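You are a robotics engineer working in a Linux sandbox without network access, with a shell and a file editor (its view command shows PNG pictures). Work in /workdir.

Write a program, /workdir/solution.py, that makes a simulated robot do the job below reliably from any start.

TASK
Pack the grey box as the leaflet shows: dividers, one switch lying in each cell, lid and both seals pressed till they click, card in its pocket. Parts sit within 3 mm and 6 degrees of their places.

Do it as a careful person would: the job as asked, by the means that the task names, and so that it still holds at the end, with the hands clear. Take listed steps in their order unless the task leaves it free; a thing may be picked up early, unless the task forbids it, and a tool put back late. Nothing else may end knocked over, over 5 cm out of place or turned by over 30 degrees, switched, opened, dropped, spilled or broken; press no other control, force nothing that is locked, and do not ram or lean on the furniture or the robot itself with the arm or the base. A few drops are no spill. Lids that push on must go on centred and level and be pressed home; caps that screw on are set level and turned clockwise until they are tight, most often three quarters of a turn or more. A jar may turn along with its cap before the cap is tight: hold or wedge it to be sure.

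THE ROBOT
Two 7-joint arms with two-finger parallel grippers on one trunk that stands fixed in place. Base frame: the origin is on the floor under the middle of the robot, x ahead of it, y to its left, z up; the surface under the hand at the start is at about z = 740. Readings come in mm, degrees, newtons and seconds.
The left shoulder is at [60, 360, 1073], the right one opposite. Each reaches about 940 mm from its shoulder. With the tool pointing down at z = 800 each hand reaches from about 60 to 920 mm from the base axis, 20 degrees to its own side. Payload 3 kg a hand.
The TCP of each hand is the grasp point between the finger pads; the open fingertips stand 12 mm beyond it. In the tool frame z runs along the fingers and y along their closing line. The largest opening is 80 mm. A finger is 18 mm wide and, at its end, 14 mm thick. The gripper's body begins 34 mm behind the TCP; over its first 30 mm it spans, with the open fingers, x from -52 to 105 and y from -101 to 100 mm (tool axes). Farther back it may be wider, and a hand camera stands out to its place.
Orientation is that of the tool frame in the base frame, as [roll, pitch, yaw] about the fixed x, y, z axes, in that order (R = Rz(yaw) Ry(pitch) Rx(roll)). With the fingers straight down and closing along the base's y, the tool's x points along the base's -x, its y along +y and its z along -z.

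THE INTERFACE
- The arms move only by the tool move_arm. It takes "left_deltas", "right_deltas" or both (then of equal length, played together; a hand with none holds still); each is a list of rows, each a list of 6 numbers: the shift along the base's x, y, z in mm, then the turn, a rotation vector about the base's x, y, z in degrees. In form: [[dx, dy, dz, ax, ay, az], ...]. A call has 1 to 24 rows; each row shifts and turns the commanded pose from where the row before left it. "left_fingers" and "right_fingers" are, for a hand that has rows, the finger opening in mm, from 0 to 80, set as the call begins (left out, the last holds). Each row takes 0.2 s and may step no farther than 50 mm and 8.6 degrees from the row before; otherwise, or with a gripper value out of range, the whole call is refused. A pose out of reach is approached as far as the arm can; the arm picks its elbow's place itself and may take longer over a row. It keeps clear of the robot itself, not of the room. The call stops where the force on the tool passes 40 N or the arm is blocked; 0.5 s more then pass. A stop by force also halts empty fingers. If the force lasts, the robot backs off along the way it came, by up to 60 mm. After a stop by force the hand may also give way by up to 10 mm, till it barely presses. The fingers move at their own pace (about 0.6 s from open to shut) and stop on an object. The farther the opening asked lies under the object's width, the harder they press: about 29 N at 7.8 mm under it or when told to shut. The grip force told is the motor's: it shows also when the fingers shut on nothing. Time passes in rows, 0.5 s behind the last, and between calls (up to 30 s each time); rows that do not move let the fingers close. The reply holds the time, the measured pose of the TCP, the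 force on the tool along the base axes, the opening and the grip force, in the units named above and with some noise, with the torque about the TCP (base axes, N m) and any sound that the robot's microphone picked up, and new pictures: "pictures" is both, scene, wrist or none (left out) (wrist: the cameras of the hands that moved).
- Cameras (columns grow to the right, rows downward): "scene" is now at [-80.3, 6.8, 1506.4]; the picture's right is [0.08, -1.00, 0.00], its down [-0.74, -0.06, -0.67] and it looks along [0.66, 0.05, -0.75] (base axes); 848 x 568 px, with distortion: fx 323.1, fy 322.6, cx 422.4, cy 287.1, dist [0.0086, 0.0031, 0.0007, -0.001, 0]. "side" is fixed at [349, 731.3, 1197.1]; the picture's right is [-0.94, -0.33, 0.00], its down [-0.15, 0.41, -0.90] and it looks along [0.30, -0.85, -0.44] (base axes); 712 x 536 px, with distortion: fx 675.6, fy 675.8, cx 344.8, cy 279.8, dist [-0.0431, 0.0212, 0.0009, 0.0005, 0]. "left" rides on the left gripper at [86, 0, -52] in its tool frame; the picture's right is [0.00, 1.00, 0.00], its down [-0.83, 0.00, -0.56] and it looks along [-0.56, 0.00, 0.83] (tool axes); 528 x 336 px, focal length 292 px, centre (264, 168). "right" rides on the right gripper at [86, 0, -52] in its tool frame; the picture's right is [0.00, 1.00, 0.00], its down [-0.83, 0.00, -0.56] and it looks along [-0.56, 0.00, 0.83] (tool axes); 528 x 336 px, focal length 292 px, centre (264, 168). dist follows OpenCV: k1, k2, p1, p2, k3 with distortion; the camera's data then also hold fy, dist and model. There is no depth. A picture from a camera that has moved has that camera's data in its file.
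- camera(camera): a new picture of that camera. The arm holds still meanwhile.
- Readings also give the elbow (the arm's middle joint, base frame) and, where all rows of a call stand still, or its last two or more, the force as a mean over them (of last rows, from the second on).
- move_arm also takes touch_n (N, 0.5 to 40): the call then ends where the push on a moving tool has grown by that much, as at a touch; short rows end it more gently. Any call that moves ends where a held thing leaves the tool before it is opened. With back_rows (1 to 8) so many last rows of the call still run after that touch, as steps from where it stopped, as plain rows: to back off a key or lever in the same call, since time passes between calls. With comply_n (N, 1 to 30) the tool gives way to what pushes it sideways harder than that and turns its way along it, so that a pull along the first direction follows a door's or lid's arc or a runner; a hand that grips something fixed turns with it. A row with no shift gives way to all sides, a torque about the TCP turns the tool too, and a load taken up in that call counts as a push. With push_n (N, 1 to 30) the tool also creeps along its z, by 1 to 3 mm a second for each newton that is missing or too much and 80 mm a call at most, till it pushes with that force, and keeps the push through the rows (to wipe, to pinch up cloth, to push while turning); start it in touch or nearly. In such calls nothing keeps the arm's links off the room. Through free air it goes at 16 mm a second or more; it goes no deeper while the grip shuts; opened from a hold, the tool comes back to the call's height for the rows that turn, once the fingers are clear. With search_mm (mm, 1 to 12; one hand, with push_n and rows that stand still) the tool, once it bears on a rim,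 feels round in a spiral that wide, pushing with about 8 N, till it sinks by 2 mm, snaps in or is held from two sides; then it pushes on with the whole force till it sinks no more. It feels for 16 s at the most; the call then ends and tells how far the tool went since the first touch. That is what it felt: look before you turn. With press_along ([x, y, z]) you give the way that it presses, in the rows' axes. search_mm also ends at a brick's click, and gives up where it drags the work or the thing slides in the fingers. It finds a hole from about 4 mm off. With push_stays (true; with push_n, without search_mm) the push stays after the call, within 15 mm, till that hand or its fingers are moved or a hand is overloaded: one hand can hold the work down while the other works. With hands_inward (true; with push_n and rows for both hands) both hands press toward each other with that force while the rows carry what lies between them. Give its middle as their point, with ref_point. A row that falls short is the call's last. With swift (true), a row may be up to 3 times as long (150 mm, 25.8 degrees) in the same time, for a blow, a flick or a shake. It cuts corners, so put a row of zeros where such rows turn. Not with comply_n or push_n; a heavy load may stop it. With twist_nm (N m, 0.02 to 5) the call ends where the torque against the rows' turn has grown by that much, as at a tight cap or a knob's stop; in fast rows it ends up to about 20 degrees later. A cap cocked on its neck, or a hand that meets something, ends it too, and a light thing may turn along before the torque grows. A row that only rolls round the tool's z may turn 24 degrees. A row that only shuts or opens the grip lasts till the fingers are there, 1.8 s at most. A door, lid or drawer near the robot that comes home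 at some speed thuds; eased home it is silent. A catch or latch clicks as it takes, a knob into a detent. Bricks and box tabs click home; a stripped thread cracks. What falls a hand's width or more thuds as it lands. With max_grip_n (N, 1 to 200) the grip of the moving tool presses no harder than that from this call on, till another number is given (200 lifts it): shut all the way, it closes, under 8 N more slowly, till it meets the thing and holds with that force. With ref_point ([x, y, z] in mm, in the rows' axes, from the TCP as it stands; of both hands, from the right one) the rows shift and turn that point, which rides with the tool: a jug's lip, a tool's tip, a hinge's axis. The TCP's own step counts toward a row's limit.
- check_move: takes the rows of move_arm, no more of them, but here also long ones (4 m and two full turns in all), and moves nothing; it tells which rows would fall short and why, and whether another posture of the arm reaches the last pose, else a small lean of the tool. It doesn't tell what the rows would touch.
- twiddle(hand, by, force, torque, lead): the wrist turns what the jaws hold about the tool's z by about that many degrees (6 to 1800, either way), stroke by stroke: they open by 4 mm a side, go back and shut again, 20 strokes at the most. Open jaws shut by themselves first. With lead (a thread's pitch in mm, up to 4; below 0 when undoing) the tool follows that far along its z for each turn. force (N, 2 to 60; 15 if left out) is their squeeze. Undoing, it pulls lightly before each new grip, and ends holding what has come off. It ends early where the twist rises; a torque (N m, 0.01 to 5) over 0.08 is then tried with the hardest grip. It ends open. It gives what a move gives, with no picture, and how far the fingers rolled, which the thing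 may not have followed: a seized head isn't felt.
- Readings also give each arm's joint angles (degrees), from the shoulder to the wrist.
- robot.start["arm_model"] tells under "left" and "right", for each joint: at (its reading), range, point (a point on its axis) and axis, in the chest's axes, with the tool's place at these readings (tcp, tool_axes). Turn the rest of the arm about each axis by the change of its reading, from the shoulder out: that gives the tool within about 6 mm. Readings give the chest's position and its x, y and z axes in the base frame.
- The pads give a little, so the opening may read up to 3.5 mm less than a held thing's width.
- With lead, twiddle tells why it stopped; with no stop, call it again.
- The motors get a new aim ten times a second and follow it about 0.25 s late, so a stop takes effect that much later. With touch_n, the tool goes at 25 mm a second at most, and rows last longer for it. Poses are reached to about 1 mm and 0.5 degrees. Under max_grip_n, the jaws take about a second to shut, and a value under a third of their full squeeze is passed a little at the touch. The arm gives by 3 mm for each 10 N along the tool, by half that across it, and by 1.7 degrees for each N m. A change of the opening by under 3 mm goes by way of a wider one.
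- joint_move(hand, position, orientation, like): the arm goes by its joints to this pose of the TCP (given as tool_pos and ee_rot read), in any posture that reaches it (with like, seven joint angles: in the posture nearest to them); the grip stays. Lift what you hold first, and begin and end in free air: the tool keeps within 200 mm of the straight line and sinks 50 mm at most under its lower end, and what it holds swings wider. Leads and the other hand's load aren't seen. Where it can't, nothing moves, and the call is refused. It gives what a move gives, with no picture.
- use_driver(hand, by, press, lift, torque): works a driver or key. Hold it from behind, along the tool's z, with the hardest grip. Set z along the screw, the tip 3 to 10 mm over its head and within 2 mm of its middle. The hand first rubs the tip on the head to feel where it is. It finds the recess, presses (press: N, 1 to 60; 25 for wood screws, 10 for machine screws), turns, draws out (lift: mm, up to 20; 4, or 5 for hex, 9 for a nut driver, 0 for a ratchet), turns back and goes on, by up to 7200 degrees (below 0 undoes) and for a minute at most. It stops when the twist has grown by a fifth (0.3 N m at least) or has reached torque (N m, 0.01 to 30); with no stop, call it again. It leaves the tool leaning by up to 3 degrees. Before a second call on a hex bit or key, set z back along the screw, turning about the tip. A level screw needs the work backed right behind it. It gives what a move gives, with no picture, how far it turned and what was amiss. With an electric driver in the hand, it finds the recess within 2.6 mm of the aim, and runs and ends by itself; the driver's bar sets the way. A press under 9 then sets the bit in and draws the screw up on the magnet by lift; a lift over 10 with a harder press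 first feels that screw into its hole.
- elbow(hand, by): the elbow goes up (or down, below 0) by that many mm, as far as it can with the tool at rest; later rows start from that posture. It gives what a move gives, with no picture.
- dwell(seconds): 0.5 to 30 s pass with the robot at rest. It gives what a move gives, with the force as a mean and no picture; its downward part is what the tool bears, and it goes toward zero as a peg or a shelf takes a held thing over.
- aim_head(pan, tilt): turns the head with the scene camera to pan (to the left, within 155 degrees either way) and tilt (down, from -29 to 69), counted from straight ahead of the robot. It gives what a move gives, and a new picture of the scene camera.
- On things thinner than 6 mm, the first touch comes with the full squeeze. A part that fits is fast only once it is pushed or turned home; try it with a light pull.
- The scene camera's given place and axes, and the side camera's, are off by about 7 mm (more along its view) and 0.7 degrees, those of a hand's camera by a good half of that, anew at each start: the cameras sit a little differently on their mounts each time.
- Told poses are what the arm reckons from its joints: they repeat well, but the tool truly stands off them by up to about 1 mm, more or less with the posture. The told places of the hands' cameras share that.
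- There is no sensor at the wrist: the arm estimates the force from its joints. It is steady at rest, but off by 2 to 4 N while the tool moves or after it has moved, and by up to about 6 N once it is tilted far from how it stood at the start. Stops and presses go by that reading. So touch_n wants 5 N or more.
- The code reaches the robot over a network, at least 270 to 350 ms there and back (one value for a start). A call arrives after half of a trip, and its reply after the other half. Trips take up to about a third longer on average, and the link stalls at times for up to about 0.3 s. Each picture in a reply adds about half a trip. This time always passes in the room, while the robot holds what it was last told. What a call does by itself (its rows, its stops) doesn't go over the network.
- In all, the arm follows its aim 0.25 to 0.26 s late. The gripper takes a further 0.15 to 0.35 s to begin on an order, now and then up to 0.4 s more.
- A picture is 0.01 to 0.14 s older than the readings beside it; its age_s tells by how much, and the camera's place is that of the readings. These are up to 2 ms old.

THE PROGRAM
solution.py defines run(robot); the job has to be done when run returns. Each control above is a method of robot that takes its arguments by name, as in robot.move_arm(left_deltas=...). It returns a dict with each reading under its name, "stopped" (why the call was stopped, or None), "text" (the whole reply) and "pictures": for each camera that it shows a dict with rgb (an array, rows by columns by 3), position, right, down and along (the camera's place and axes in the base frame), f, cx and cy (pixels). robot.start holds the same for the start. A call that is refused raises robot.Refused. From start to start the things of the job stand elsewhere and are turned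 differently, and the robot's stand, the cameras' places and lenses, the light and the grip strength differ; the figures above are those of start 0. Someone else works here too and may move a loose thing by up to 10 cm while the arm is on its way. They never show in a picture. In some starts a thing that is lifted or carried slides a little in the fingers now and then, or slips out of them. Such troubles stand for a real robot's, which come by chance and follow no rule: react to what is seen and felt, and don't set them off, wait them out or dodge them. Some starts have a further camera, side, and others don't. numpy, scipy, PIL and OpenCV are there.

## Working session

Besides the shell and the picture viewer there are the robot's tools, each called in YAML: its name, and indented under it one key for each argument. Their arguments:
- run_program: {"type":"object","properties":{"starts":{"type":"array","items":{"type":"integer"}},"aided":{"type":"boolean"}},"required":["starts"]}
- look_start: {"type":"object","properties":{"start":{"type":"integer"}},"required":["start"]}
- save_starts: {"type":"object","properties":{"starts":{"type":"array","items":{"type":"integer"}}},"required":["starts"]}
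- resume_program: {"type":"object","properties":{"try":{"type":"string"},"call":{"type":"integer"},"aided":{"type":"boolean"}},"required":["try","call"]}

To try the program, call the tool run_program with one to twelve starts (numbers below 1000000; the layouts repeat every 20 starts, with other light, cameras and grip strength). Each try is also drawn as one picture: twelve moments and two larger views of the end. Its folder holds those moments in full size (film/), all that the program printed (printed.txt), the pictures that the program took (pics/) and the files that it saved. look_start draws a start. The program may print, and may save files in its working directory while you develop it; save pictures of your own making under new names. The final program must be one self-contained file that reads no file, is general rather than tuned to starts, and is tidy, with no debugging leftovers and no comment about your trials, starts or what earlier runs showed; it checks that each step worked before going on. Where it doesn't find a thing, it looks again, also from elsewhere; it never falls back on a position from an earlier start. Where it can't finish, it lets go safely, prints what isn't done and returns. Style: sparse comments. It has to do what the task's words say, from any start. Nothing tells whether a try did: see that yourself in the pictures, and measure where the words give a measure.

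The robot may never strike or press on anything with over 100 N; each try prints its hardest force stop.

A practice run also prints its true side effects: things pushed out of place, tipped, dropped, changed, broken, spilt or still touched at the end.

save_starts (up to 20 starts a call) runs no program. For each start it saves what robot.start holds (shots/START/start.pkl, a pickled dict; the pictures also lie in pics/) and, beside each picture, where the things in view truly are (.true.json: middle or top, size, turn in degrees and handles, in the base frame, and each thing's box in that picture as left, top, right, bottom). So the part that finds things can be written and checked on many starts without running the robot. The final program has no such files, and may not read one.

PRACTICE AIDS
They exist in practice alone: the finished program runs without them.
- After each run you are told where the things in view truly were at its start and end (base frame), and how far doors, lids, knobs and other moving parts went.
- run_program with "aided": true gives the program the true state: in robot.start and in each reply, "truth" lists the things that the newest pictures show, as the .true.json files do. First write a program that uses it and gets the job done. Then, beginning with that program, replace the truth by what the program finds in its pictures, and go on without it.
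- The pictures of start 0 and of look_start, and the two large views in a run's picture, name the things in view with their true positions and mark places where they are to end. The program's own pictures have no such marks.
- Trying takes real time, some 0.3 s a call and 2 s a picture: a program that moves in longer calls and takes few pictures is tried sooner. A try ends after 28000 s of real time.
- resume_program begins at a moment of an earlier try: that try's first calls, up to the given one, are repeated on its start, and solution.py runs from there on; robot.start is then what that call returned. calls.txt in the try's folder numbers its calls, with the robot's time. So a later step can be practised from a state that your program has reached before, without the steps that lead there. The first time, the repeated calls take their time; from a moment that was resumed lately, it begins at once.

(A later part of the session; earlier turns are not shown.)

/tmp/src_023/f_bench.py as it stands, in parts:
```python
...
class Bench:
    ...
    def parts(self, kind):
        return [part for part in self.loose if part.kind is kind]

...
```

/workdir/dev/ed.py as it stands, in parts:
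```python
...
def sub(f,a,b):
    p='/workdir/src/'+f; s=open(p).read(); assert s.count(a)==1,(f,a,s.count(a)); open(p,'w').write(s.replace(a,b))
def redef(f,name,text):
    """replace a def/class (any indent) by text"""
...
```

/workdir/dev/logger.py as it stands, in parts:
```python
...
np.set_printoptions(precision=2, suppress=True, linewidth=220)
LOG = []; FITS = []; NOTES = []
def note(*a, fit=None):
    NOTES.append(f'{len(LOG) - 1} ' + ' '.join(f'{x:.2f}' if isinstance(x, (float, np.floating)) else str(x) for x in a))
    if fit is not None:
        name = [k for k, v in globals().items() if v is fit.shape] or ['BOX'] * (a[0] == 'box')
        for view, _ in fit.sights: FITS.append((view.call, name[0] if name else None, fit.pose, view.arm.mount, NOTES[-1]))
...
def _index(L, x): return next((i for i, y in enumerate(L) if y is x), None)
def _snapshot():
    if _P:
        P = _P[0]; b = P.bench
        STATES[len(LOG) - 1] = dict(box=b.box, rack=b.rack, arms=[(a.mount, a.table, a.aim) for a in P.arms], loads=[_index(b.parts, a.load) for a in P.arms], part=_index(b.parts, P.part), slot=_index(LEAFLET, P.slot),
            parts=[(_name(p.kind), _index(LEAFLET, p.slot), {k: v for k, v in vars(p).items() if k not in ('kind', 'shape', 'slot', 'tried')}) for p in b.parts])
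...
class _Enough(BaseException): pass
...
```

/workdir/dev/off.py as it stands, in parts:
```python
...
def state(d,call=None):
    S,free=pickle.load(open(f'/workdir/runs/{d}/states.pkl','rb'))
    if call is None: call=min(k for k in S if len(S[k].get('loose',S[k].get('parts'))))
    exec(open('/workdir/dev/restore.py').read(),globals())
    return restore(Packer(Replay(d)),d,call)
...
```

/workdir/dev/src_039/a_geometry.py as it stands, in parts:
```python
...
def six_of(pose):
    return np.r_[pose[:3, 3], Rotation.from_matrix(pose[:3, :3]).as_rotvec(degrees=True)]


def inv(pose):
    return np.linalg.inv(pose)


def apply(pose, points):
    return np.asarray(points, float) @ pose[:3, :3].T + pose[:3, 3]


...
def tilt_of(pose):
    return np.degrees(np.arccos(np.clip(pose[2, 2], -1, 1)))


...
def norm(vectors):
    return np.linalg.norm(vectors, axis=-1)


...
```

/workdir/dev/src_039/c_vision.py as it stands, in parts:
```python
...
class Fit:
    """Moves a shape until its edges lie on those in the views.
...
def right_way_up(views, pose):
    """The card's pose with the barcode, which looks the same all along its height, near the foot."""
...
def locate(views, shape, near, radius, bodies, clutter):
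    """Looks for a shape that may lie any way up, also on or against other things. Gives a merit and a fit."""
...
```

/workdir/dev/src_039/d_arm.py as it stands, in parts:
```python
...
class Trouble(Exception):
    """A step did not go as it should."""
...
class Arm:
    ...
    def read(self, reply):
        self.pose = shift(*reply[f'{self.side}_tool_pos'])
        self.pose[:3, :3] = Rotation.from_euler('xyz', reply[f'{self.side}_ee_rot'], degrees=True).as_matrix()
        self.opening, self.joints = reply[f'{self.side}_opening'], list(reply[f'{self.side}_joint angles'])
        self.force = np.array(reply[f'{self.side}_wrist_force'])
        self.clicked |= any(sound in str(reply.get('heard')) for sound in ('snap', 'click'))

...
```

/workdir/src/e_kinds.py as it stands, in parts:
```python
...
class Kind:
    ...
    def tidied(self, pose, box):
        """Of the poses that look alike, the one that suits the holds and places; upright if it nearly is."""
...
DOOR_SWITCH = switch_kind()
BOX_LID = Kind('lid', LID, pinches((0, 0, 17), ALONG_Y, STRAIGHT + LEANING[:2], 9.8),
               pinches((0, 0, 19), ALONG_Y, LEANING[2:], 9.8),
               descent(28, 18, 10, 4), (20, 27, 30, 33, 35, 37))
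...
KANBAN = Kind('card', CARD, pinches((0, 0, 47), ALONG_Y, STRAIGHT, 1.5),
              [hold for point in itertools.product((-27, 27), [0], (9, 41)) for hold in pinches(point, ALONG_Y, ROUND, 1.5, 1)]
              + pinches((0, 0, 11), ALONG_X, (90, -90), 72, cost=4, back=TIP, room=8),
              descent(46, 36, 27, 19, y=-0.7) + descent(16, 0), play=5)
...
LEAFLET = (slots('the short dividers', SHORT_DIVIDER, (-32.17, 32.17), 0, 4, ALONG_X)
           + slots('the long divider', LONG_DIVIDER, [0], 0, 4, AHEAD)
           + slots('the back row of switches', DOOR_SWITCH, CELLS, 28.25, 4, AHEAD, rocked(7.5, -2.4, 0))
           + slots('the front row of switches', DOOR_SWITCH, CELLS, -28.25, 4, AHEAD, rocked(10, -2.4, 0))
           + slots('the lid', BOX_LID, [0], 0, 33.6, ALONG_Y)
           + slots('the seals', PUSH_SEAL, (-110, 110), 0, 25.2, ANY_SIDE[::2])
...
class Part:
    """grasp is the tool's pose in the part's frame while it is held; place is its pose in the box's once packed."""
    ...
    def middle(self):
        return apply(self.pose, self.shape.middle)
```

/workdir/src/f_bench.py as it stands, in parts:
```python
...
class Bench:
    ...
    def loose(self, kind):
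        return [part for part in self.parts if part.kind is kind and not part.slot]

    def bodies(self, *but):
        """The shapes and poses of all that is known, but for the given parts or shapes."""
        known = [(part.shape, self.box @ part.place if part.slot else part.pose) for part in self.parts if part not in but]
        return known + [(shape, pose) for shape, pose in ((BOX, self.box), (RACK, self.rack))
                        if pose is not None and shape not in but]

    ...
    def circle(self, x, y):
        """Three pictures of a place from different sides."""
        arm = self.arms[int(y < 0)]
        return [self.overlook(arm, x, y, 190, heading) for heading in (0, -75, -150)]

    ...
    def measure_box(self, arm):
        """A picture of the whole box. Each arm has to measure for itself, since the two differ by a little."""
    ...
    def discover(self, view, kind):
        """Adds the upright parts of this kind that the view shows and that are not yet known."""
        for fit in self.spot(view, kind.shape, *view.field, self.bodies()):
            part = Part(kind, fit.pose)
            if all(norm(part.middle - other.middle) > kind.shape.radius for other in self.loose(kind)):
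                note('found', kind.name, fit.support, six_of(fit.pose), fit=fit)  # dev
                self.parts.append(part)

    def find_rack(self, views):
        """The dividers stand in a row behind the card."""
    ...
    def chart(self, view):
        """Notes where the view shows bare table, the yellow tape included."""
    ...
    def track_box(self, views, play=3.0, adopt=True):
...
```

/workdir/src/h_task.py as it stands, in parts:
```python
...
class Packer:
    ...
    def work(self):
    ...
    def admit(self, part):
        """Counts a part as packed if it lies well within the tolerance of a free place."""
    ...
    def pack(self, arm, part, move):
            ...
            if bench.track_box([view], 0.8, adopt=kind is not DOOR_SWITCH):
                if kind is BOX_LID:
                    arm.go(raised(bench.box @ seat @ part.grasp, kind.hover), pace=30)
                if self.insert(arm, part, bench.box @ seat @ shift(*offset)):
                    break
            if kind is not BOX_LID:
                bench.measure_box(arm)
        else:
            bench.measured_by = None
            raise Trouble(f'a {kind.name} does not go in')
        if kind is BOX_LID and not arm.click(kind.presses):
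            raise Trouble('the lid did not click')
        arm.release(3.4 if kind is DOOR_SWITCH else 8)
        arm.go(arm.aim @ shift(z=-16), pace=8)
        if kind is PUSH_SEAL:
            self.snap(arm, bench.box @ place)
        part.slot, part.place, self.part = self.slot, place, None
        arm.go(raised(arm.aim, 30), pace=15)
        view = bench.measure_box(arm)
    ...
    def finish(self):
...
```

```bash
cd /workdir; grep -v ' box \|track\|gap\|grip' runs/042_start1/notes.txt | cut -c1-170
```

```text
0    !! stopped in row 10 (right hand): the held thing left the tool; the commanded pose is now the measured one 
4 located switch 1 0.91 [784.11 256.33 740.89  -0.3    0.53 -27.96]
4 PLAN switch pack 4.90 left [784.23 256.36 -27.96] [ 0.   28.25  0.  ] hold 7.40 0.00 10.00
15 MOVE pack 3.89 left [ 0.   28.25  4.    0.    0.    0.  ]
16 held switch 0.72 151 [ 0.19 -0.14 -0.05  0.29 -0.18 -0.14] 7.10
20    !! stopped in row 3 (left hand): touch 
20    feel True [-0.03 -0.01  0.21 -0.28 -0.03 -0.29] [ 1.1 -1.4  0.8]
25 DONE switch
25 ADMIT switch [ 0.01  0.06 -0.11 -0.07  0.03 -0.69]
25 PLAN switch set down 9.94 left [679.02 241.16 110.28] [ 575.    130.   -174.35] hold 7.40 180.00 0.00
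33 MOVE set down 7.86 left [ 575.    130.    740.     -0.     -0.   -174.35]
34 held switch 0.95 18 [ 0.42 -0.08  0.03  0.04  0.12 -0.  ] 7.10
37    !! stopped in row 3 (left hand): touch 
37    feel True [ 0.01  0.6   2.33  0.28 -0.18 -0.24] [ 0.9 -0.7  0.6]
39 PLAN switch pack 4.41 right [ 575.07  130.65 -174.59] [64.33 28.25  0.  ] hold 7.40 0.00 0.00
50 MOVE pack 3.16 right [64.33 28.25  4.    0.    0.    0.  ]
52 held switch 0.72 148 [-0.25 -0.08  0.23  0.42 -0.17 -0.06] 7.10
61 DONE switch
61 ADMIT switch [ 0.34 -0.15 -0.04 -0.01  0.1   0.5 ]
61 PLAN switch pack 2.46 left [ 739.83  159.56 -116.67] [-64.33 -28.25   0.  ] hold 7.40 0.00 0.00
71 MOVE pack 1.22 left [-64.33 -28.25   4.     0.     0.     0.  ]
72 held switch 0.69 151 [-0.13 -0.06  0.3   0.38 -0.27 -0.15] 7.10
75    !! stopped in row 6 (left hand): touch 
75    feel True [ 0.92  0.11  5.66 -0.07 -0.02 -0.45] [ 0.3 -0.4  2.6]
78 held switch 0.71 151 [0.01 0.14 0.09 0.24 0.55 0.01] 7.10
81    !! stopped in row 5 (left hand): touch 
81    feel True [ 0.75 -0.8   6.07 -0.11 -0.19 -0.46] [ 1.9 -0.7  0. ]
84 held switch 0.73 150 [-0.04 -0.06  0.03  0.21  0.16  0.07] 7.10
87    !! stopped in row 5 (left hand): touch 
87    feel True [ 0.5  -0.19  6.22  0.03 -0.16 -0.11] [ 0.8 -1.2  2.8]
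90 held switch 0.72 150 [ 0.12  0.01 -0.09  0.12  0.18  0.14] 7.10
93    !! stopped in row 5 (left hand): touch 
93    feel True [ 0.62 -0.4   5.56 -0.03  0.05 -0.1 ] [ 0.  -0.9  2.3]
96 held switch 0.75 153 [ 0.04 -0.09 -0.01  0.07 -0.02  0.17] 7.10
99    !! stopped in row 5 (left hand): touch 
99    feel True [ 0.28  0.02  6.09 -0.38 -0.02 -0.57] [ 1.9 -0.6  2.8]
102 held switch 0.73 153 [ 0.1  -0.01 -0.1   0.07  0.08  0.11] 7.10
105    !! stopped in row 5 (left hand): touch 
105    feel True [ 0.73  0.21  5.61 -0.12  0.07 -0.2 ] [ 1.2 -0.7  0.1]
107 TROUBLE a switch does not go in
108 MOVE set down 5.74 left [ 500.    -20.    740.     -0.     -0.   -174.25]
109 held switch 0.72 153 [ 0.    0.04  0.06 -0.01 -0.49  0.15] 7.10
112    !! stopped in row 3 (left hand): touch 
112    feel True [-0.31  0.8   1.58 -0.14  0.12 -0.45] [ 2.5 -1.4  2.6]
119 located switch 1 0.88 [ 500.18  -20.    739.93    0.65    0.51 -173.29]
119 PLAN switch pack 2.36 left [653.29 141.35  -8.47] [-64.33 -28.25   0.  ] hold 7.40 0.00 0.00
129 MOVE pack 1.23 left [-64.33 -28.25   4.     0.     0.     0.  ]
130    !! stopped in row 10 (left hand): the held thing left the tool; the commanded pose is now the measured one 
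130 TROUBLE a part slipped out of the fingers
133 locate [(1.3, 0.91, 495), (1.2, 0.91, 499), (1.09, 0.8, 492), (0.9, 0.52, 371)]
133 located switch 1.30 0.91 [650.17 111.69 740.45  -0.17  -0.02 -21.37]
133 PLAN switch pack 2.20 left [ 500.1   -20.07 -173.3 ] [-64.33 -28.25   0.  ] hold 7.40 0.00 0.00
141 MOVE pack 1.23 left [-64.33 -28.25   4.     0.     0.     0.  ]
142 held switch 0.73 151 [-0.42 -0.01  0.23  0.3   0.83  0.02] 7.10
145    !! stopped in row 6 (left hand): touch 
145    feel True [ 0.09 -0.09  6.13  0.    0.1   0.43] [ 1.  -0.8  0.6]
148 held switch 0.76 148 [-0.05 -0.06  0.12  0.24  0.33  0.1 ] 7.10
151    !! stopped in row 5 (left hand): touch 
151    feel True [ 0.57 -0.59  5.74  0.21  0.17  0.38] [ 1.1 -0.2  1.2]
154 held switch 0.73 148 [ 0.14  0.08 -0.06  0.11  0.36  0.07] 7.10
157    !! stopped in row 5 (left hand): touch 
157    feel True [ 0.74 -0.23  5.96  0.06  0.06  0.33] [ 2.6 -1.7  0.8]
160 held switch 0.70 148 [-0.05 -0.08  0.03  0.16 -0.08  0.12] 7.10
163    !! stopped in row 5 (left hand): touch 
163    feel True [ 0.82  0.18  5.2  -0.05  0.2   0.03] [ 0.5 -1.6  2.1]
166 held switch 0.79 151 [ 0.31 -0.08  0.25  0.3  -2.47  0.01] 7.10
169    !! stopped in row 5 (left hand): touch 
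169    feel True [ 0.18  0.03  5.85  0.04 -0.09  0.11] [0.  0.4 1.3]
172 held switch 0.82 151 [ 0.16  0.06  0.06  0.21 -2.24  0.03] 7.10
175    !! stopped in row 6 (left hand): touch 
175    feel True [-0.38 -0.64  5.76 -0.11  0.19  0.01] [ 1.5 -0.8  2.7]
177 TROUBLE a switch does not go in
178 MOVE set down 5.93 left [ 500.    -20.    740.     -0.     -0.   -174.38]
179 held switch 0.75 151 [ 0.03  0.    0.11 -0.04 -1.31  0.24] 7.10
182    !! stopped in row 3 (left hand): touch 
182    feel True [ 0.08  0.6   1.36  0.01 -0.03  0.28] [ 0.8 -1.5  1.1]
187 UNWIND left [-5.9, -6.8, -18.3, 135.6, -2.7, 51.0, -22.2] [ 0.2  0.2  0.5 -0.1  0.1  0.2]
190 located switch 1 0.87 [ 500.25  -20.23  739.92    0.73    0.68 -173.02]
190 PLAN switch pack 2.37 left [650.17 111.72 -21.37] [-64.33 -28.25   0.  ] hold 7.40 0.00 0.00
192 UNWIND right [56.1, -31.1, -76.4, 134.0, -35.9, 59.3, 2.2] [ 0.  -0.3 -0.5 -0.2 -0.2 -0.2]
201 MOVE pack 1.22 left [-64.33 -28.25   4.     0.     0.     0.  ]
202 held switch 0.72 153 [-0.49 -0.02 -0.07  0.08  0.91  0.23] 7.10
205    !! stopped in row 5 (left hand): touch 
205    feel True [ 0.41  0.32  5.77  0.02 -0.02 -0.18] [ 0.9 -0.6  1. ]
208 held switch 0.75 153 [ 0.02 -0.08  0.08  0.11 -0.15  0.17] 7.10
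211    !! stopped in row 5 (left hand): touch 
211    feel True [-0.13 -0.82  6.04 -0.08  0.18 -0.24] [ 1.8 -1.6  1.9]
214 held switch 0.74 153 [ 0.08 -0.06  0.02  0.1  -0.17  0.14] 7.10
217    !! stopped in row 5 (left hand): touch 
217    feel True [ 0.26 -0.87  6.93 -0.16  0.07  0.16] [-0.6 -1.9  3.2]
220 held switch 0.76 153 [ 0.09 -0.05  0.07  0.16  0.24  0.05] 7.10
223    !! stopped in row 5 (left hand): touch 
223    feel True [-0.47 -0.73  5.53  0.17  0.06 -0.14] [ 1.2 -0.1  2.3]
226 held switch 0.75 153 [ 0.17 -0.    0.13  0.27 -2.33 -0.05] 7.10
229    !! stopped in row 5 (left hand): touch 
229    feel True [ 0.49  0.11  5.89  0.17  0.13 -0.2 ] [ 0.5 -3.1  1.3]
232 held switch 0.75 153 [-0.01  0.04 -0.01  0.18 -0.17  0.01] 7.10
235    !! stopped in row 5 (left hand): touch 
235    feel True [-0.12  0.06  5.78  0.19  0.21  0.03] [1.5 0.4 2.3]
237 TROUBLE a switch does not go in
238 MOVE set down 5.83 left [ 400.    -20.    740.     -0.     -0.   -174.39]
239 held switch 0.74 153 [ 0.46 -0.07  0.61  0.34 -2.1   0.12] 7.10
242    !! stopped in row 3 (left hand): touch 
242    feel True [-0.91 -0.21  3.84 -0.15 -0.01 -0.16] [ 1.  -2.4  1.6]
247 UNWIND left [-5.5, -7.0, -18.7, 135.8, -3.1, 50.9, -21.9] [-0.2 -0.1  0.2  0.1  0.1  0.1]
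250 located switch 1 0.87 [ 399.07  -20.92  740.02    0.69    0.74 -173.8 ]
250 PLAN switch pack 2.06 left [ 398.99  -21.02 -173.81] [-64.33 -28.25   0.  ] hold 7.40 0.00 0.00
252 UNWIND right [56.4, -30.9, -76.5, 133.8, -35.5, 59.6, 2.2] [ 0.1  0.7  0.2 -0.1  0.1 -0.3]
261 MOVE pack 1.22 left [-64.33 -28.25   4.     0.     0.     0.  ]
262 held switch 0.72 151 [-0.47 -0.06  0.17  0.24  0.26  0.13] 7.10
265    !! stopped in row 5 (left hand): touch 
265    feel True [-0.28 -0.12  5.51  0.08  0.15 -0.08] [ 2.2 -1.4  1.6]
268 held switch 0.72 153 [ 0.08  0.02 -0.03  0.18  0.25  0.08] 7.10
271    !! stopped in row 5 (left hand): touch 
271    feel True [ 0.48 -0.42  5.66  0.21  0.14  0.11] [ 1.4 -1.4  2.9]
274 held switch 0.72 153 [-0.02 -0.06  0.03  0.15 -0.04  0.11] 7.10
277    !! stopped in row 6 (left hand): touch 
277    feel True [-0.27  0.24  5.93  0.05  0.17  0.22] [ 2.1 -0.3  1.2]
280 held switch 0.71 153 [ 0.06 -0.01 -0.05  0.15  0.06  0.07] 7.10
283    !! stopped in row 5 (left hand): touch 
283    feel True [ 0.53 -0.03  5.49  0.    0.11 -0.18] [ 1.5 -1.9  0.8]
286 held switch 0.72 153 [ 0.05 -0.03 -0.01  0.09  0.04  0.08] 7.10
289    !! stopped in row 5 (left hand): touch 
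289    feel True [ 0.38  0.14  5.82  0.15 -0.08 -0.17] [ 1.8 -0.9  1.3]
292 held switch 0.73 153 [ 0.05  0.01 -0.01  0.08  0.13  0.03] 7.10
295    !! stopped in row 5 (left hand): touch 
295    feel True [-0.56  0.27  5.58 -0.06  0.28 -0.21] [ 1.5 -1.3  1. ]
297 TROUBLE a switch does not go in
298 MOVE set down 5.81 left [ 550.    80.   740.    -0.    -0.  -174.4]
299 held switch 0.76 153 [ 0.15 -0.01  0.06  0.02 -0.08  0.18] 7.10
302    !! stopped in row 3 (left hand): touch 
302    feel True [ 0.74 -0.19  1.55  0.03 -0.28  0.22] [ 1.6 -0.4  1.6]
308 located switch 1 0.95 [ 551.46   79.87  740.67    1.54    0.85 -172.81]
308 PLAN switch pack 2.16 left [ 551.27   79.75 -172.82] [-64.33 -28.25   0.  ] hold 7.40 0.00 0.00
317 MOVE pack 1.24 left [-64.33 -28.25   4.     0.     0.     0.  ]
318 held switch 0.74 153 [-0.54 -0.04 -0.13 -0.11  0.86  0.31] 7.10
321    !! stopped in row 5 (left hand): touch 
321    feel True [-0.52 -0.45  6.02  0.25 -0.18 -0.03] [ 2.  -1.4  1.6]
324 held switch 0.76 153 [ 0.21 -0.06 -0.12  0.02  0.08  0.17] 7.10
327    !! stopped in row 5 (left hand): touch 
327    feel True [ 0.92 -0.74  6.69  0.16  0.13 -0.23] [ 1.3 -0.1  1.4]
330 held switch 0.78 153 [ 0.03 -0.09  0.01  0.18 -0.27  0.08] 7.10
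333    !! stopped in row 5 (left hand): touch 
333    feel True [ 0.77 -0.12  6.71 -0.32  0.16 -0.24] [ 0.3 -2.4  1.7]
336 held switch 0.78 153 [ 0.03 -0.09  0.03  0.17 -0.2   0.13] 7.10
339    !! stopped in row 6 (left hand): touch 
339    feel True [-0.57  0.24  5.84 -0.24  0.13 -0.24] [-0.5  0.   1.5]
342 held switch 0.80 153 [ 0.04  0.04  0.07  0.15 -0.12  0.03] 7.10
345    !! stopped in row 6 (left hand): touch 
345    feel True [ 0.89 -0.39  6.65 -0.05  0.01 -0.05] [ 0.8 -1.7  1. ]
348 held switch 0.79 153 [ 0.06 -0.01 -0.01  0.21  0.06 -0.02] 7.10
351    !! stopped in row 5 (left hand): touch 
351    feel True [ 0.47 -0.58  6.53  0.    0.12 -0.23] [ 1.6  0.8 -0.7]
353 TROUBLE a switch does not go in
354 MOVE set down 5.76 left [ 550.     80.    740.     -0.     -0.   -174.42]
355 held switch 0.75 153 [ 0.02 -0.01  0.2   0.07 -0.07  0.18] 7.10
358    !! stopped in row 3 (left hand): touch 
358    feel True [ 0.13  0.59  1.88  0.19  0.05 -0.37] [ 0.7 -1.   0.8]
364 located switch 1 0.94 [ 549.51   80.08  740.49    1.69    0.99 -172.73]
364 PLAN switch pack 2.20 left [ 500.16  -20.33 -173.03] [-64.33 -28.25   0.  ] hold 7.40 0.00 0.00
373 MOVE pack 1.23 left [-64.33 -28.25   4.     0.     0.     0.  ]
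374 held switch 0.76 148 [-0.11 -0.03 -0.34 -0.13  1.13  0.25] 7.10
377    !! stopped in row 6 (left hand): touch 
377    feel True [ 0.59  0.19  6.18  0.04 -0.13  0.03] [ 0.6 -0.5  1.4]
380 held switch 0.78 148 [ 0.04 -0.12  0.12  0.08 -0.13  0.21] 7.10
383    !! stopped in row 6 (left hand): touch 
383    feel True [ 0.27 -0.32  6.33 -0.17  0.32  0.04] [ 2.1 -2.   1.8]
386 held switch 0.75 148 [ 0.11 -0.06  0.01  0.09 -0.22  0.14] 7.10
389    !! stopped in row 5 (left hand): touch 
389    feel True [-0.06  0.13  6.2   0.14 -0.16  0.04] [ 1.9 -1.9  0.8]
392 held switch 0.75 148 [ 0.12  0.04 -0.13  0.13 -0.18  0.01] 7.10
395    !! stopped in row 6 (left hand): touch 
395    feel True [ 0.55 -0.1   5.74 -0.28  0.23 -0.13] [ 0.2 -1.9  0.8]
398 held switch 0.78 148 [ 0.04 -0.14 -0.04  0.18 -0.13  0.04] 7.10
401    !! stopped in row 5 (left hand): touch 
401    feel True [-0.01  0.24  6.39 -0.21  0.22 -0.33] [ 1.6 -0.3  1.5]
404 held switch 0.72 148 [ 0.08  0.06 -0.04  0.19 -0.    0.01] 7.10
407    !! stopped in row 5 (left hand): touch 
407    feel True [-0.48 -1.36  7.38  0.08  0.24 -0.24] [ 0.3 -1.7 -0.1]
409 TROUBLE a switch does not go in
410 MOVE set down 5.72 left [ 500.   -20.   740.    -0.    -0.  -174.4]
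411 held switch 0.64 153 [ 0.88  0.04  0.61  0.37 -2.01 -0.01] 7.10
414    !! stopped in row 3 (left hand): touch 
414    feel True [ 0.48  1.19  3.9   0.1  -0.01  0.03] [1.6 0.2 0.8]
421 located switch 1 0.88 [ 498.57  -19.47  739.99    0.39    0.72 -173.64]
421 PLAN switch pack 2.19 left [ 498.53  -19.56 -173.64] [-64.33 -28.25   0.  ] hold 7.40 0.00 0.00
423 UNWIND right [56.4, -31.1, -76.6, 133.8, -35.6, 59.6, 1.8] [ 0.2  0.  -0.3  0.1  0.   0.1]
432 MOVE pack 1.24 left [-64.33 -28.25   4.     0.     0.     0.  ]
433 held switch 0.64 151 [-0.01  0.13 -0.09  0.25  0.73 -0.15] 7.10
436    !! stopped in row 5 (left hand): touch 
436    feel True [ 0.48 -0.11  6.67  0.1   0.26 -0.02] [ 2.  -1.   1.2]
439 held switch 0.75 151 [-0.25 -0.18  0.16  0.34 -0.02  0.01] 7.10
442    !! stopped in row 5 (left hand): touch 
442    feel True [ 0.49 -0.61  6.21 -0.11  0.17 -0.24] [ 2.2 -2.4  2.2]
445 held switch 0.74 151 [-0.03  0.01  0.08  0.26  0.11  0.1 ] 7.10
448    !! stopped in row 5 (left hand): touch 
448    feel True [0.49 0.04 7.   0.19 0.16 0.13] [ 0.1 -0.3  1. ]
451 held switch 0.75 148 [ 0.2   0.09 -0.05  0.04  0.38  0.18] 7.10
454    !! stopped in row 5 (left hand): touch 
454    feel True [ 0.35  0.13  5.91  0.25  0.   -0.19] [ 2.5 -2.3 -0.7]
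457 held switch 0.76 151 [-0.14 -0.15  0.09  0.2  -0.35  0.15] 7.10
460    !! stopped in row 5 (left hand): touch 
460    feel True [ 0.08  0.11  6.27  0.14  0.3  -0.22] [ 0.  -2.2  1.1]
463 held switch 0.79 149 [ 0.09  0.   -0.02  0.1   0.09  0.12] 7.10
466    !! stopped in row 6 (left hand): touch 
466    feel True [ 1.55 -0.26  6.41 -0.06  0.07  0.05] [ 3.3 -2.1  2.5]
468 TROUBLE a switch does not go in
469 MOVE set down 5.76 left [ 500.    -20.    740.     -0.     -0.   -174.43]
470 held switch 0.79 148 [-0.03 -0.14  0.26  0.17  0.84  0.23] 7.10
473    !! stopped in row 3 (left hand): touch 
473    feel True [-0.81 -0.52  2.39 -0.13 -0.29  0.01] [ 2.4 -1.5  1.4]
478 UNWIND left [-5.6, -6.9, -18.6, 135.7, -3.1, 50.9, -22.2] [ 0.3  0.1  0.1  0.2  0.1 -0.1]
481 located switch 1 0.87 [ 500.21  -21.44  739.92    0.81    0.58 -173.39]
481 PLAN switch pack 2.20 left [ 500.11  -21.52 -173.39] [-64.33 -28.25   0.  ] hold 7.40 0.00 0.00
483 UNWIND right [56.4, -31.2, -76.7, 133.8, -35.5, 59.5, 1.7] [ 0.1 -0.1 -0.5  0.2 -0.1  0.1]
492 MOVE pack 1.23 left [-64.33 -28.25   4.     0.     0.     0.  ]
493 held switch 0.73 148 [-0.38 -0.02 -0.21 -0.03  0.86  0.28] 7.10
496    !! stopped in row 6 (left hand): touch 
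496    feel True [ 0.06 -0.24  6.11  0.26  0.3  -0.14] [ 1.5 -0.8 -0.3]
499 held switch 0.72 148 [ 0.12 -0.04 -0.12  0.07 -0.35  0.1 ] 7.10
502    !! stopped in row 5 (left hand): touch 
502    feel True [ 0.4  -0.74  6.65 -0.28  0.01 -0.17] [ 1.  -0.6  1.9]
505 held switch 0.65 153 [ 1.53 -0.06  0.14  0.25 -1.9  -0.1 ] 7.10
508    !! stopped in row 5 (left hand): touch 
508    feel True [-0.94  0.32  7.18  0.07 -0.01  0.06] [-0.3 -2.2  2.3]
511 held switch 0.73 153 [-1.04 -0.12  0.19  0.32 -2.   -0.07] 7.10
514    !! stopped in row 5 (left hand): touch 
514    feel True [ 1.    0.02  6.18  0.14 -0.3   0.15] [2.3 0.7 2.2]
517 held switch 0.81 152 [-0.09  0.09 -0.05  0.23 -0.6   0.07] 7.10
520    !! stopped in row 5 (left hand): touch 
520    feel True [-0.25 -0.38  6.86  0.01 -0.09 -0.21] [ 1.5 -1.7  0.6]
523 held switch 0.82 152 [ 0.    0.02 -0.01  0.2  -0.2   0.12] 7.10
526    !! stopped in row 5 (left hand): touch 
526    feel True [ 0.36  0.84  6.04 -0.21 -0.    0.11] [ 2.5 -0.5  1.6]
528 TROUBLE a switch does not go in
529 MOVE set down 5.97 left [ 500.    -20.    740.     -0.     -0.   -174.43]
530 held switch 0.74 153 [ 0.04 -0.03  0.04  0.09 -0.15  0.23] 7.10
533    !! stopped in row 3 (left hand): touch 
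533    feel True [-0.04 -0.39  2.22  0.05 -0.06  0.07] [ 3.2 -1.2  1.3]
540 located switch 1 0.88 [ 499.78  -20.78  739.76    0.68    0.72 -173.29]
540 PLAN switch pack 2.16 left [ 549.3    79.94 -172.75] [-64.33 -28.25   0.  ] hold 7.40 0.00 0.00
542 UNWIND right [56.5, -31.1, -76.8, 133.7, -35.5, 59.5, 1.7] [ 0.2 -0.5 -0.5  0.1  0.   0. ]
551 MOVE pack 1.23 left [-64.33 -28.25   4.     0.     0.     0.  ]
552 held switch 0.64 153 [ 0.53  0.15 -0.11  0.26  0.45 -0.14] 7.10
555    !! stopped in row 6 (left hand): touch 
555    feel True [ 0.41 -0.34  6.91  0.32  0.19 -0.22] [ 2.1 -1.   1.5]
558 held switch 0.73 153 [-0.31 -0.22  0.18  0.33 -0.24  0.02] 7.10
561    !! stopped in row 5 (left hand): touch 
561    feel True [-0.22  0.42  5.65  0.11 -0.21  0.1 ] [2.4 0.8 1.4]
564 held switch 0.75 153 [-0.08  0.05  0.17  0.24  0.17  0.15] 7.10
567    !! stopped in row 5 (left hand): touch 
567    feel True [ 0.14 -0.09  6.4  -0.09  0.21  0.25] [ 0.1 -1.7  0.7]
570 held switch 0.74 152 [ 0.14  0.03 -0.04  0.13  0.36  0.12] 7.10
573    !! stopped in row 5 (left hand): touch 
573    feel True [ 0.24 -0.19  5.56  0.24  0.27 -0.22] [ 2.4 -0.9  2.4]
576 held switch 0.78 153 [ 0.02 -0.09 -0.02  0.13 -0.06  0.14] 7.10
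579    !! stopped in row 5 (left hand): touch 
579    feel True [ 1.13  0.48  6.38  0.07  0.18 -0.06] [ 1.1 -1.1  1.6]
582 held switch 0.74 153 [ 0.05 -0.04 -0.04  0.09 -0.09  0.14] 7.10
585    !! stopped in row 5 (left hand): touch 
585    feel True [ 0.04  0.26  6.15  0.07  0.07 -0.13] [ 1.2 -0.8  0.9]
587 TROUBLE a switch does not go in
588 MOVE set down 5.82 left [ 550.     80.    740.     -0.     -0.   -174.45]
589 held switch 0.79 151 [-0.06 -0.1   0.28  0.15  0.81  0.22] 7.10
592    !! stopped in row 3 (left hand): touch 
592    feel True [-0.21  0.95  1.9  -0.15 -0.39  0.13] [ 1.5 -1.5  2.7]
598 located switch 1 0.94 [ 550.34   79.92  740.46    1.3     0.85 -172.95]
598 PLAN switch pack 2.16 left [ 550.18   79.8  -172.96] [-64.33 -28.25   0.  ] hold 7.40 0.00 0.00
607 MOVE pack 1.23 left [-64.33 -28.25   4.     0.     0.     0.  ]
608 held switch 0.75 153 [-0.39 -0.12 -0.    0.21  0.15  0.07] 7.10
611    !! stopped in row 5 (left hand): touch 
611    feel True [-0.52 -0.28  6.4   0.27 -0.17 -0.11] [ 0.6 -1.7  1.4]
614 held switch 0.74 152 [0.05 0.12 0.05 0.22 0.25 0.07] 7.10
617    !! stopped in row 6 (left hand): touch 
617    feel True [ 0.53  0.69  6.18 -0.12  0.11 -0.13] [3.8 0.3 1.3]
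620 held switch 0.77 153 [ 0.1  -0.18  0.16  0.29 -1.33 -0.05] 7.10
623    !! stopped in row 6 (left hand): touch 
623    feel True [-0.05 -0.97  7.04 -0.19 -0.2   0.11] [ 1.7 -1.1  1.6]
626 held switch 0.81 153 [-0.06  0.08  0.05  0.25 -0.21  0.1 ] 7.10
629    !! stopped in row 5 (left hand): touch 
629    feel True [ 0.16  0.48  6.09 -0.24  0.04  0.18] [ 2.  -0.8  1.5]
632 held switch 0.83 153 [ 0.11  0.01  0.09  0.22 -1.94  0.06] 7.10
635    !! stopped in row 5 (left hand): touch 
635    feel True [ 0.06 -1.48  6.95  0.14  0.09  0.12] [ 0.6 -3.8  0.7]
638 held switch 0.84 153 [ 0.06 -0.01 -0.13  0.11 -0.41  0.11] 7.10
641    !! stopped in row 5 (left hand): touch 
641    feel True [ 0.68 -0.55  6.36  0.13 -0.1  -0.23] [ 0.8 -1.6  1.8]
643 TROUBLE a switch does not go in
644 MOVE set down 5.97 left [ 400.    -20.    740.     -0.     -0.   -174.37]
645 held switch 0.81 153 [ 0.19 -0.06 -0.12  0.13 -0.14  0.18] 7.10
648    !! stopped in row 3 (left hand): touch 
648    feel True [ 0.93  0.1   1.89 -0.25  0.07  0.16] [ 2.3 -1.4  2.1]
653 UNWIND left [-5.0, -6.9, -19.1, 135.8, -3.0, 50.8, -22.1] [ 0.2  0.  -0.1 -0.   0.1  0.1]
656 located switch 1 0.88 [ 399.77  -20.82  739.85    0.97    0.21 -173.29]
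656 PLAN switch pack 2.06 left [ 399.65  -20.85 -173.29] [-64.33 -28.25   0.  ] hold 7.40 0.00 0.00
658 UNWIND right [56.2, -30.9, -76.4, 133.9, -35.6, 59.4, 2.0] [-0.1  0.3 -0.1 -0.1  0.  -0.2]
667 MOVE pack 1.23 left [-64.33 -28.25   4.     0.     0.     0.  ]
668 held switch 0.75 153 [-0.06 -0.12  0.21  0.28 -2.24 -0.03] 7.10
671    !! stopped in row 6 (left hand): touch 
671    feel True [-0.21 -0.31  5.97 -0.11  0.17 -0.18] [ 1.3 -1.   1.8]
674 held switch 0.75 153 [-0.13  0.1   0.15  0.15 -0.51  0.18] 7.10
677    !! stopped in row 6 (left hand): touch 
677    feel True [ 0.54 -0.05  5.98 -0.22  0.   -0.3 ] [ 2.9 -0.7  2.6]
680 held switch 0.73 153 [-0.04 -0.01  0.03  0.14 -0.3   0.11] 7.10
683    !! stopped in row 5 (left hand): touch 
683    feel True [ 0.28 -0.05  6.06  0.05  0.17  0.16] [ 2.5 -0.6  2.6]
686 held switch 0.71 153 [ 0.02 -0.01 -0.01  0.1  -0.03  0.08] 7.10
689    !! stopped in row 5 (left hand): touch 
689    feel True [ 0.11  0.05  5.11  0.01  0.07 -0.24] [ 2.7 -0.3  1.8]
692 held switch 0.79 151 [ 0.34 -0.06  0.22  0.31 -2.37  0.01] 7.10
695    !! stopped in row 5 (left hand): touch 
695    feel True [ 0.69 -0.39  6.25  0.08 -0.04 -0.25] [ 2.5 -1.4  2.3]
698 held switch 0.78 151 [-0.02 -0.01  0.02  0.14 -0.37  0.12] 7.10
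701    !! stopped in row 5 (left hand): touch 
701    feel True [ 0.27  0.11  5.8   0.09  0.01 -0.32] [ 1.6 -2.1  1.5]
703 TROUBLE a switch does not go in
704 MOVE set down 6.16 left [ 400.    -20.    740.     -0.     -0.   -174.46]
705 held switch 0.73 151 [ 0.04  0.    0.03  0.06 -0.38  0.22] 7.10
708    !! stopped in row 3 (left hand): touch 
708    feel True [-0.26 -0.04  2.06  0.22  0.1  -0.38] [1.6 0.1 1.9]
715 located switch 1 0.88 [ 400.67  -20.4   739.86    0.54    0.9  -173.27]
715 PLAN switch pack 2.06 left [ 400.61  -20.52 -173.27] [-64.33 -28.25   0.  ] hold 7.40 0.00 0.00
717 UNWIND right [56.4, -30.9, -76.6, 133.8, -35.5, 59.5, 1.9] [ 0.4  0.1 -0.2  0.   0.  -0.2]
726 MOVE pack 1.22 left [-64.33 -28.25   4.     0.     0.     0.  ]
727 held switch 0.64 151 [-0.39  0.14 -0.08  0.3   0.3  -0.05] 7.10
730    !! stopped in row 6 (left hand): touch 
730    feel True [-0.07  0.07  5.7  -0.14 -0.12 -0.09] [ 2.4 -0.7  2.3]
733 held switch 0.68 150 [ 0.27  0.03 -0.22  0.18  0.37 -0.07] 7.10
736    !! stopped in row 5 (left hand): touch 
736    feel True [-0.03 -0.6   6.24 -0.19  0.16 -0.29] [ 1.4 -1.   2. ]
739 held switch 0.77 148 [-0.06 -0.26 -0.03  0.22 -0.    0.06] 7.10
742    !! stopped in row 5 (left hand): touch 
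742    feel True [-0.02 -0.37  6.63 -0.01  0.29  0.13] [ 1.4 -1.8  3.5]
745 held switch 0.76 147 [ 0.11  0.09 -0.09  0.18  0.15  0.12] 7.10
748    !! stopped in row 6 (left hand): touch 
748    feel True [ 0.54  0.5   5.63  0.13  0.08 -0.1 ] [ 1.  -3.2  0.3]
751 held switch 0.80 148 [-0.01 -0.08 -0.01  0.2   0.01  0.12] 7.10
754    !! stopped in row 5 (left hand): touch 
754    feel True [ 0.88 -0.05  6.61 -0.18  0.05 -0.42] [ 2.2 -2.8  3. ]
757 held switch 0.78 149 [ 0.23  0.02 -0.2   0.08  0.02  0.11] 7.10
760    !! stopped in row 5 (left hand): touch 
760    feel True [-0.02 -0.77  6.75  0.04 -0.15 -0.02] [ 2.  -0.1  1.6]
762 TROUBLE a switch does not go in
763 MOVE set down 5.83 left [ 550.    80.   740.    -0.    -0.  -174.5]
764 held switch 0.76 153 [ 0.12 -0.02 -0.31  0.1  -1.11  0.13] 7.10
767    !! stopped in row 3 (left hand): touch 
767    feel True [ 0.23 -0.3   2.46  0.28 -0.25 -0.04] [ 2.9 -0.4  1.7]
773 located switch 1 0.94 [ 550.9    79.63  740.11    1.88    0.83 -173.36]
773 PLAN switch pack 2.16 left [ 550.66   79.51 -173.38] [-64.33 -28.25   0.  ] hold 7.40 0.00 0.00
782 MOVE pack 1.22 left [-64.33 -28.25   4.     0.     0.     0.  ]
783 held switch 0.73 151 [-0.3  -0.04  0.2   0.3   0.45  0.05] 7.10
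786    !! stopped in row 6 (left hand): touch 
786    feel True [ 0.2   0.6   5.32 -0.13  0.29 -0.22] [ 1.9 -1.7  0.7]
789 held switch 0.72 151 [ 0.01 -0.03  0.03  0.28  0.34  0.03] 7.10
792    !! stopped in row 5 (left hand): touch 
792    feel True [ 0.56 -0.61  5.34  0.14 -0.11 -0.1 ] [1.5 0.6 1.2]
795 held switch 0.73 148 [ 0.11 -0.04 -0.05  0.15  0.2   0.14] 7.10
798    !! stopped in row 5 (left hand): touch 
798    feel True [ 0.19  0.01  5.88  0.09  0.23 -0.29] [ 0.7 -0.2  1.1]
801 held switch 0.71 148 [0.07 0.01 0.   0.1  0.13 0.17] 7.10
804    !! stopped in row 5 (left hand): touch 
804    feel True [ 0.23 -0.19  5.11  0.    0.12 -0.16] [ 2.1 -1.3  2.1]
807 held switch 0.73 148 [ 0.06 -0.03 -0.1   0.1  -0.13  0.12] 7.10
810    !! stopped in row 5 (left hand): touch 
810    feel True [ 0.25 -0.17  5.82 -0.14  0.01 -0.16] [2.  0.3 3. ]
813 held switch 0.74 148 [-0.01 -0.06  0.06  0.11  0.04  0.09] 7.10
816    !! stopped in row 5 (left hand): touch 
816    feel True [-0.32 -0.72  5.55  0.06  0.24 -0.13] [ 1.4 -0.5  1.6]
818 TROUBLE a switch does not go in
819 MOVE set down 5.84 left [ 550.     80.    740.     -0.     -0.   -174.23]
820 held switch 0.76 151 [ 0.02  0.04  0.05 -0.04 -0.72  0.16] 7.10
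823    !! stopped in row 3 (left hand): touch 
823    feel True [-0.05 -0.23  1.36  0.11 -0.18 -0.12] [ 1.3 -1.1  1.3]
829 located switch 1 0.94 [ 550.76   79.7   740.41    1.59    0.9  -172.88]
829 PLAN switch pack 2.20 left [ 499.69  -20.88 -173.29] [-64.33 -28.25   0.  ] hold 7.40 0.00 0.00
838 MOVE pack 1.22 left [-64.33 -28.25   4.     0.     0.     0.  ]
839 held switch 0.63 151 [-0.52 -0.15  0.33  0.39 -0.01 -0.21] 7.10
842    !! stopped in row 6 (left hand): touch 
842    feel True [ 0.06 -0.78  5.19 -0.18 -0.13 -0.57] [ 1.2 -1.1  1.6]
845 held switch 0.72 151 [-0.03  0.08 -0.05  0.23  0.45 -0.03] 7.10
848    !! stopped in row 5 (left hand): touch 
848    feel True [ 0.4  -0.64  5.28 -0.16  0.21 -0.31] [ 2.6 -1.1  2.4]
851 held switch 0.73 150 [ 0.    0.07 -0.04  0.2   0.2   0.1 ] 7.10
854    !! stopped in row 5 (left hand): touch 
854    feel True [ 1.28  0.66  5.58  0.03  0.12 -0.64] [ 2.2 -0.9  3.4]
857 held switch 0.73 150 [ 0.1   0.04 -0.09  0.11  0.13  0.13] 7.10
860    !! stopped in row 5 (left hand): touch 
860    feel True [ 0.36 -0.27  5.01  0.13  0.24 -0.7 ] [ 0.8 -1.2  4.1]
863 held switch 0.73 151 [ 0.08 -0.03 -0.07  0.09  0.06  0.13] 7.10
866    !! stopped in row 5 (left hand): touch 
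866    feel True [ 0.1   0.    5.69 -0.02  0.11 -0.53] [0.9 0.  1.6]
869 held switch 0.74 153 [ 0.15 -0.   -0.16  0.09  0.13  0.07] 7.10
872    !! stopped in row 5 (left hand): touch 
872    feel True [ 0.57  0.14  5.36 -0.1   0.   -0.64] [ 3.2 -1.3  2.7]
874 TROUBLE a switch does not go in
875 MOVE set down 5.77 left [ 500.    -20.    740.     -0.     -0.   -174.51]
876 held switch 0.74 148 [-0.07 -0.08  0.19  0.05  0.67  0.26] 7.10
879    !! stopped in row 3 (left hand): touch 
879    feel True [ 0.24 -0.47  2.02  0.17 -0.1  -0.31] [0.  0.  1.2]
884 UNWIND left [-6.0, -6.9, -18.2, 135.8, -2.8, 50.7, -22.4] [ 0.1  0.1 -0.1  0.1 -0.  -0.2]
887 located switch 1 0.88 [ 500.24  -20.9   739.7     0.57    0.68 -174.2 ]
```

```bash
cd /workdir/dev
python3 - <<'E'
from ed import *
redef('f_bench.py','seek','''
    def inspect(self, kind, place, last=None):
        """Looks closely at a place. Gives the part of this kind that lies there and was not yet known, if any."""
        count, views = len(self.loose(kind)), self.circle(*place)
        if norm(place - self.box[:2, 3]) < 130 and not self.track_box(views) and kind is not BOX_LID:
            self.measure_box(views[0].arm)
        if kind.racked and self.rack is None:
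            self.find_rack(views)
        merit, fit = 1, last is not None and Fit(views, kind.shape, last, (4, 4, 2, 3, 3, 5), self.bodies())
        if not fit or fit.support < 0.74 or fit.count < 80:
            merit, fit = locate(views, kind.shape, place, 110 + kind.shape.radius, self.bodies(), self.cluttered)
        if merit > 0.8 and len(self.loose(kind)) == count:
            note('located', kind.name, merit, fit.support, six_of(inv(self.box) @ fit.pose), fit=fit)  # dev
            pose = right_way_up(views, fit.pose) if kind is KANBAN and 20 < tilt_of(fit.pose) < 160 else fit.pose
            self.parts.append(Part(kind, kind.tidied(pose, self.box)))
        for view in views:
            if len(self.loose(kind)) == count:
                self.discover(view, kind)
        for part in self.loose(kind)[count:]:
            around = norm(self.ground - part.middle[:2]) < kind.shape.radius + 30
            self.sights[around & (self.sights == self.TAKEN)] = self.UNSEEN
            for view in views:
                self.chart(view)
            return part

    def seek(self, kind, last=None):
        """Finds one more part of this kind. Looks about its last pose first and then all over the table."""
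        near = apply(self.box if last is None else last, kind.shape.middle)[:2]
        places = self.box[:2, 3] + np.array(list(itertools.product((-160, 20), (-300, -100, 100, 300))))
        for place in [near, *places[np.argsort(norm(places - near))]]:
            if part := self.inspect(kind, place, last):
                return part
        raise Trouble(f'a {kind.name} is missing')
''')
sub('h_task.py',"""        else:
            bench.measured_by = None
""","""        else:
            if kind is DOOR_SWITCH:
                bench.inspect(kind, (bench.box @ place)[:2, 3])
            bench.measured_by = None
""")
s=open('logger.py').read()
s=s.replace("            _snapshot()\n","            _snapshot()\n            if len(LOG) > MAXCALLS or len(LOG) - max([int(n.split()[0]) for n in NOTES if 'DONE' in n or 'SABOTAGE' in n] + [0]) > 170: raise _Enough()\n")
s=s.replace("LOG = []; FITS","MAXCALLS = 900; LOG = []; FITS")
open('logger.py','w').write(s)
E
cat > x8.py <<'E'
RESUME = ('039_start1', 111)
def experiment(P):
    b = P.bench; P.admit(b.seek(DOOR_SWITCH))
    LEAFLET[5:] = []
    P.work(); P.finish()
E
cat > s.sh <<'E'
#!/bin/bash
# s.sh RUN [FROM TO] : short story of a run
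cd /workdir; awk -v a=${2:-0} -v b=${3:-9999} '$1>=a && $1<=b' runs/$1/notes.txt | grep 'PLAN\|TROUBLE\|located\|SABOT\|SWUNG\|MOVE [sh]\|ADMIT' | sed 's/  */ /g; s/\(\.[0-9]\)[0-9]/\1/g; s/\[ /[/g' | cut -c1-110 | head -${4:-45}
E
chmod +x s.sh; cd ..; ./build.sh dev/logger.py dev/x8.py dev/restore.py
```

```text
1733 solution.py
```

resume_program:
  try: "039_start1"
  call: 111
  aided: true

```text
start 1: the program ran to its end; ended at 1093 s after 170 calls; force stops 0; side effects: none; picture: runs/043_start1/film.png
truly, at the start (base frame, mm): grey returnable box middle [640.0, -78.0, 760.0], turned -87.0 degrees; short divider middle [469.0, -148.0, 759.0], turned -90.0 degrees; short divider middle [435.0, -148.0, 759.0], turned -90.0 degrees; long divider middle [503.0, -148.0, 759.0], turned -90.0 degrees; finished switch middle [572.0, 214.0, 751.0], turned -14.0 degrees; finished switch middle [569.0, 117.0, 751.0], turned -1.0 degrees; finished switch middle [784.0, 256.0, 751.0], turned -28.0 degrees; finished switch middle [653.0, 142.0, 751.0], turned -9.0 degrees; finished switch middle [679.0, 241.0, 751.0], turned 110.0 degrees; finished switch middle [739.0, 159.0, 751.0], turned -117.0 degrees; pink kanban card middle [400.0, -148.0, 768.0], turned -90.0 degrees; yellow box lid middle [444.0, 130.0, 753.0], turned -84.0 degrees; red push seal middle [619.0, -270.0, 752.0], turned -5.0 degrees; red push seal middle [529.0, -92.0, 752.0], turned -40.0 degrees; white glide track middle [638.0, 323.0, 759.0], turned -90.0 degrees; grey pipe rail middle [636.0, 400.0, 760.0], turned 0.0 degrees
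truly, at the end (base frame, mm): grey returnable box middle [652.0, -92.0, 760.0], turned -84.0 degrees; short divider middle [654.0, -60.0, 760.0], turned -174.0 degrees; short divider middle [661.0, -123.0, 760.0], turned -174.0 degrees; long divider middle [658.0, -92.0, 760.0], turned -84.0 degrees; finished switch middle [679.0, -24.0, 755.0], turned -84.0 degrees; finished switch middle [623.0, -44.0, 755.0], turned -155.0 degrees; finished switch middle [784.0, 256.0, 751.0], turned -28.0 degrees; finished switch middle [653.0, 142.0, 751.0], turned -9.0 degrees; finished switch middle [679.0, 241.0, 751.0], turned 110.0 degrees; finished switch middle [739.0, 159.0, 751.0], turned -117.0 degrees; pink kanban card middle [400.0, -148.0, 768.0], turned -90.0 degrees; yellow box lid middle [444.0, 130.0, 753.0], turned -84.0 degrees; red push seal middle [619.0, -270.0, 752.0], turned -5.0 degrees; red push seal middle [529.0, -92.0, 752.0], turned -40.0 degrees; short blue post middle [482.0, 472.0, 775.0], turned -90.0 degrees; short blue post middle [482.0, 648.0, 775.0], turned -90.0 degrees
truly, parts that move: second cover tip slides from 0 (shut) to 4 (open) mm: 0 at the start, 0 to 0 on the way, 0 at the end
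12 a switch is not where it was; 21 a switch is out of reach; 34 a switch is not where it was; 41 a switch is out of reach; 49 a switch is out of reach; 60 a switch is not where it was; 71 a switch is out of reach; 84 a switch is out of reach; 98 a switch is out of reach; 115 a switch is not where it was; 122 a switch is out of reach; 130 a switch is out of reach; 142 a switch is not where it was; 152 a switch is not where it was; 167 a switch is out of reach
cpu 200 s, calls 171
```

```bash
cd /workdir; dev/s.sh 043_start1
```

```text
10 located switch 0.9 0.5 [-48.5 -16.2 16.5 45.6 -77.7 112.3]
10 PLAN switch set down 54.7 left [636.8 -45.1 43.3] [405.4 -10.9 81.0] hold 7.4 180.0 36.0
12 TROUBLE a switch is not where it was
21 located switch 0.8 0.4 [-47.1 -23.5 13.8 9.7 -74.4 100.9]
21 TROUBLE a switch is out of reach
30 located switch 0.9 0.5 [-47.5 -18.4 14.3 35.7 -65.4 110.4]
30 PLAN switch set down 16.2 right [634.7 -45.8 36.5] [450. -270. 155.6] hold 7.4 0.0 32.0
34 TROUBLE a switch is not where it was
41 located switch 0.8 0.5 [-49.1 -36.0 22.5 -97.4 48.6 24.3]
41 TROUBLE a switch is out of reach
49 located switch 0.8 0.5 [-48.4 -35.9 21.3 -94.1 46.3 27.4]
49 TROUBLE a switch is out of reach
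58 located switch 0.9 0.5 [-47.1 -11.6 8.2 44.0 -68.5 104.9]
58 PLAN switch set down 60.4 left [641.5 -45.9 33.1] [405.9 -11.5 72.0] hold 7.4 180.0 28.0
60 TROUBLE a switch is not where it was
71 located switch 0.9 0.5 [-49.0 -37.6 23.2 -93.4 54.4 16.5]
71 TROUBLE a switch is out of reach
84 located switch 0.9 0.5 [-49.2 -36.5 22.9 -98.6 50.4 21.6]
84 TROUBLE a switch is out of reach
98 located switch 0.8 0.5 [-52.0 -33.6 27.8 -96.2 54.9 13.0]
98 TROUBLE a switch is out of reach
111 located switch 0.8 0.5 [-46.2 -18.9 14.6 26.7 -71.1 109.4]
111 PLAN switch set down 21.1 right [634.4 -47.3 35.9] [450. -270. 155.6] hold 7.4 0.0 38.0
115 TROUBLE a switch is not where it was
122 located switch 0.9 0.5 [-53.0 -27.6 13.3 -38.9 -95.8 -103.3 ]
122 TROUBLE a switch is out of reach
130 located switch 0.8 0.4 [-47.1 -35.1 22.8 -95.0 43.5 28.9]
130 TROUBLE a switch is out of reach
139 located switch 0.8 0.4 [-49.3 -16.3 19.2 23.8 -75.2 112.8]
139 PLAN switch set down 22.3 right [636.6 -44.1 40.1] [450. -270. 155.6] hold 7.4 0.0 42.0
142 TROUBLE a switch is not where it was
150 located switch 0.9 0.5 [-47.3 -11.6 8.6 44.3 -67.7 104.3]
150 PLAN switch set down 60.3 left [641.3 -45.6 32.4] [405.9 -11.5 71.4] hold 7.4 180.0 27.0
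152 TROUBLE a switch is not where it was
167 located switch 0.9 0.5 [-49.0 -36.0 22.1 -97.4 48.4 23.7]
167 TROUBLE a switch is out of reach
```

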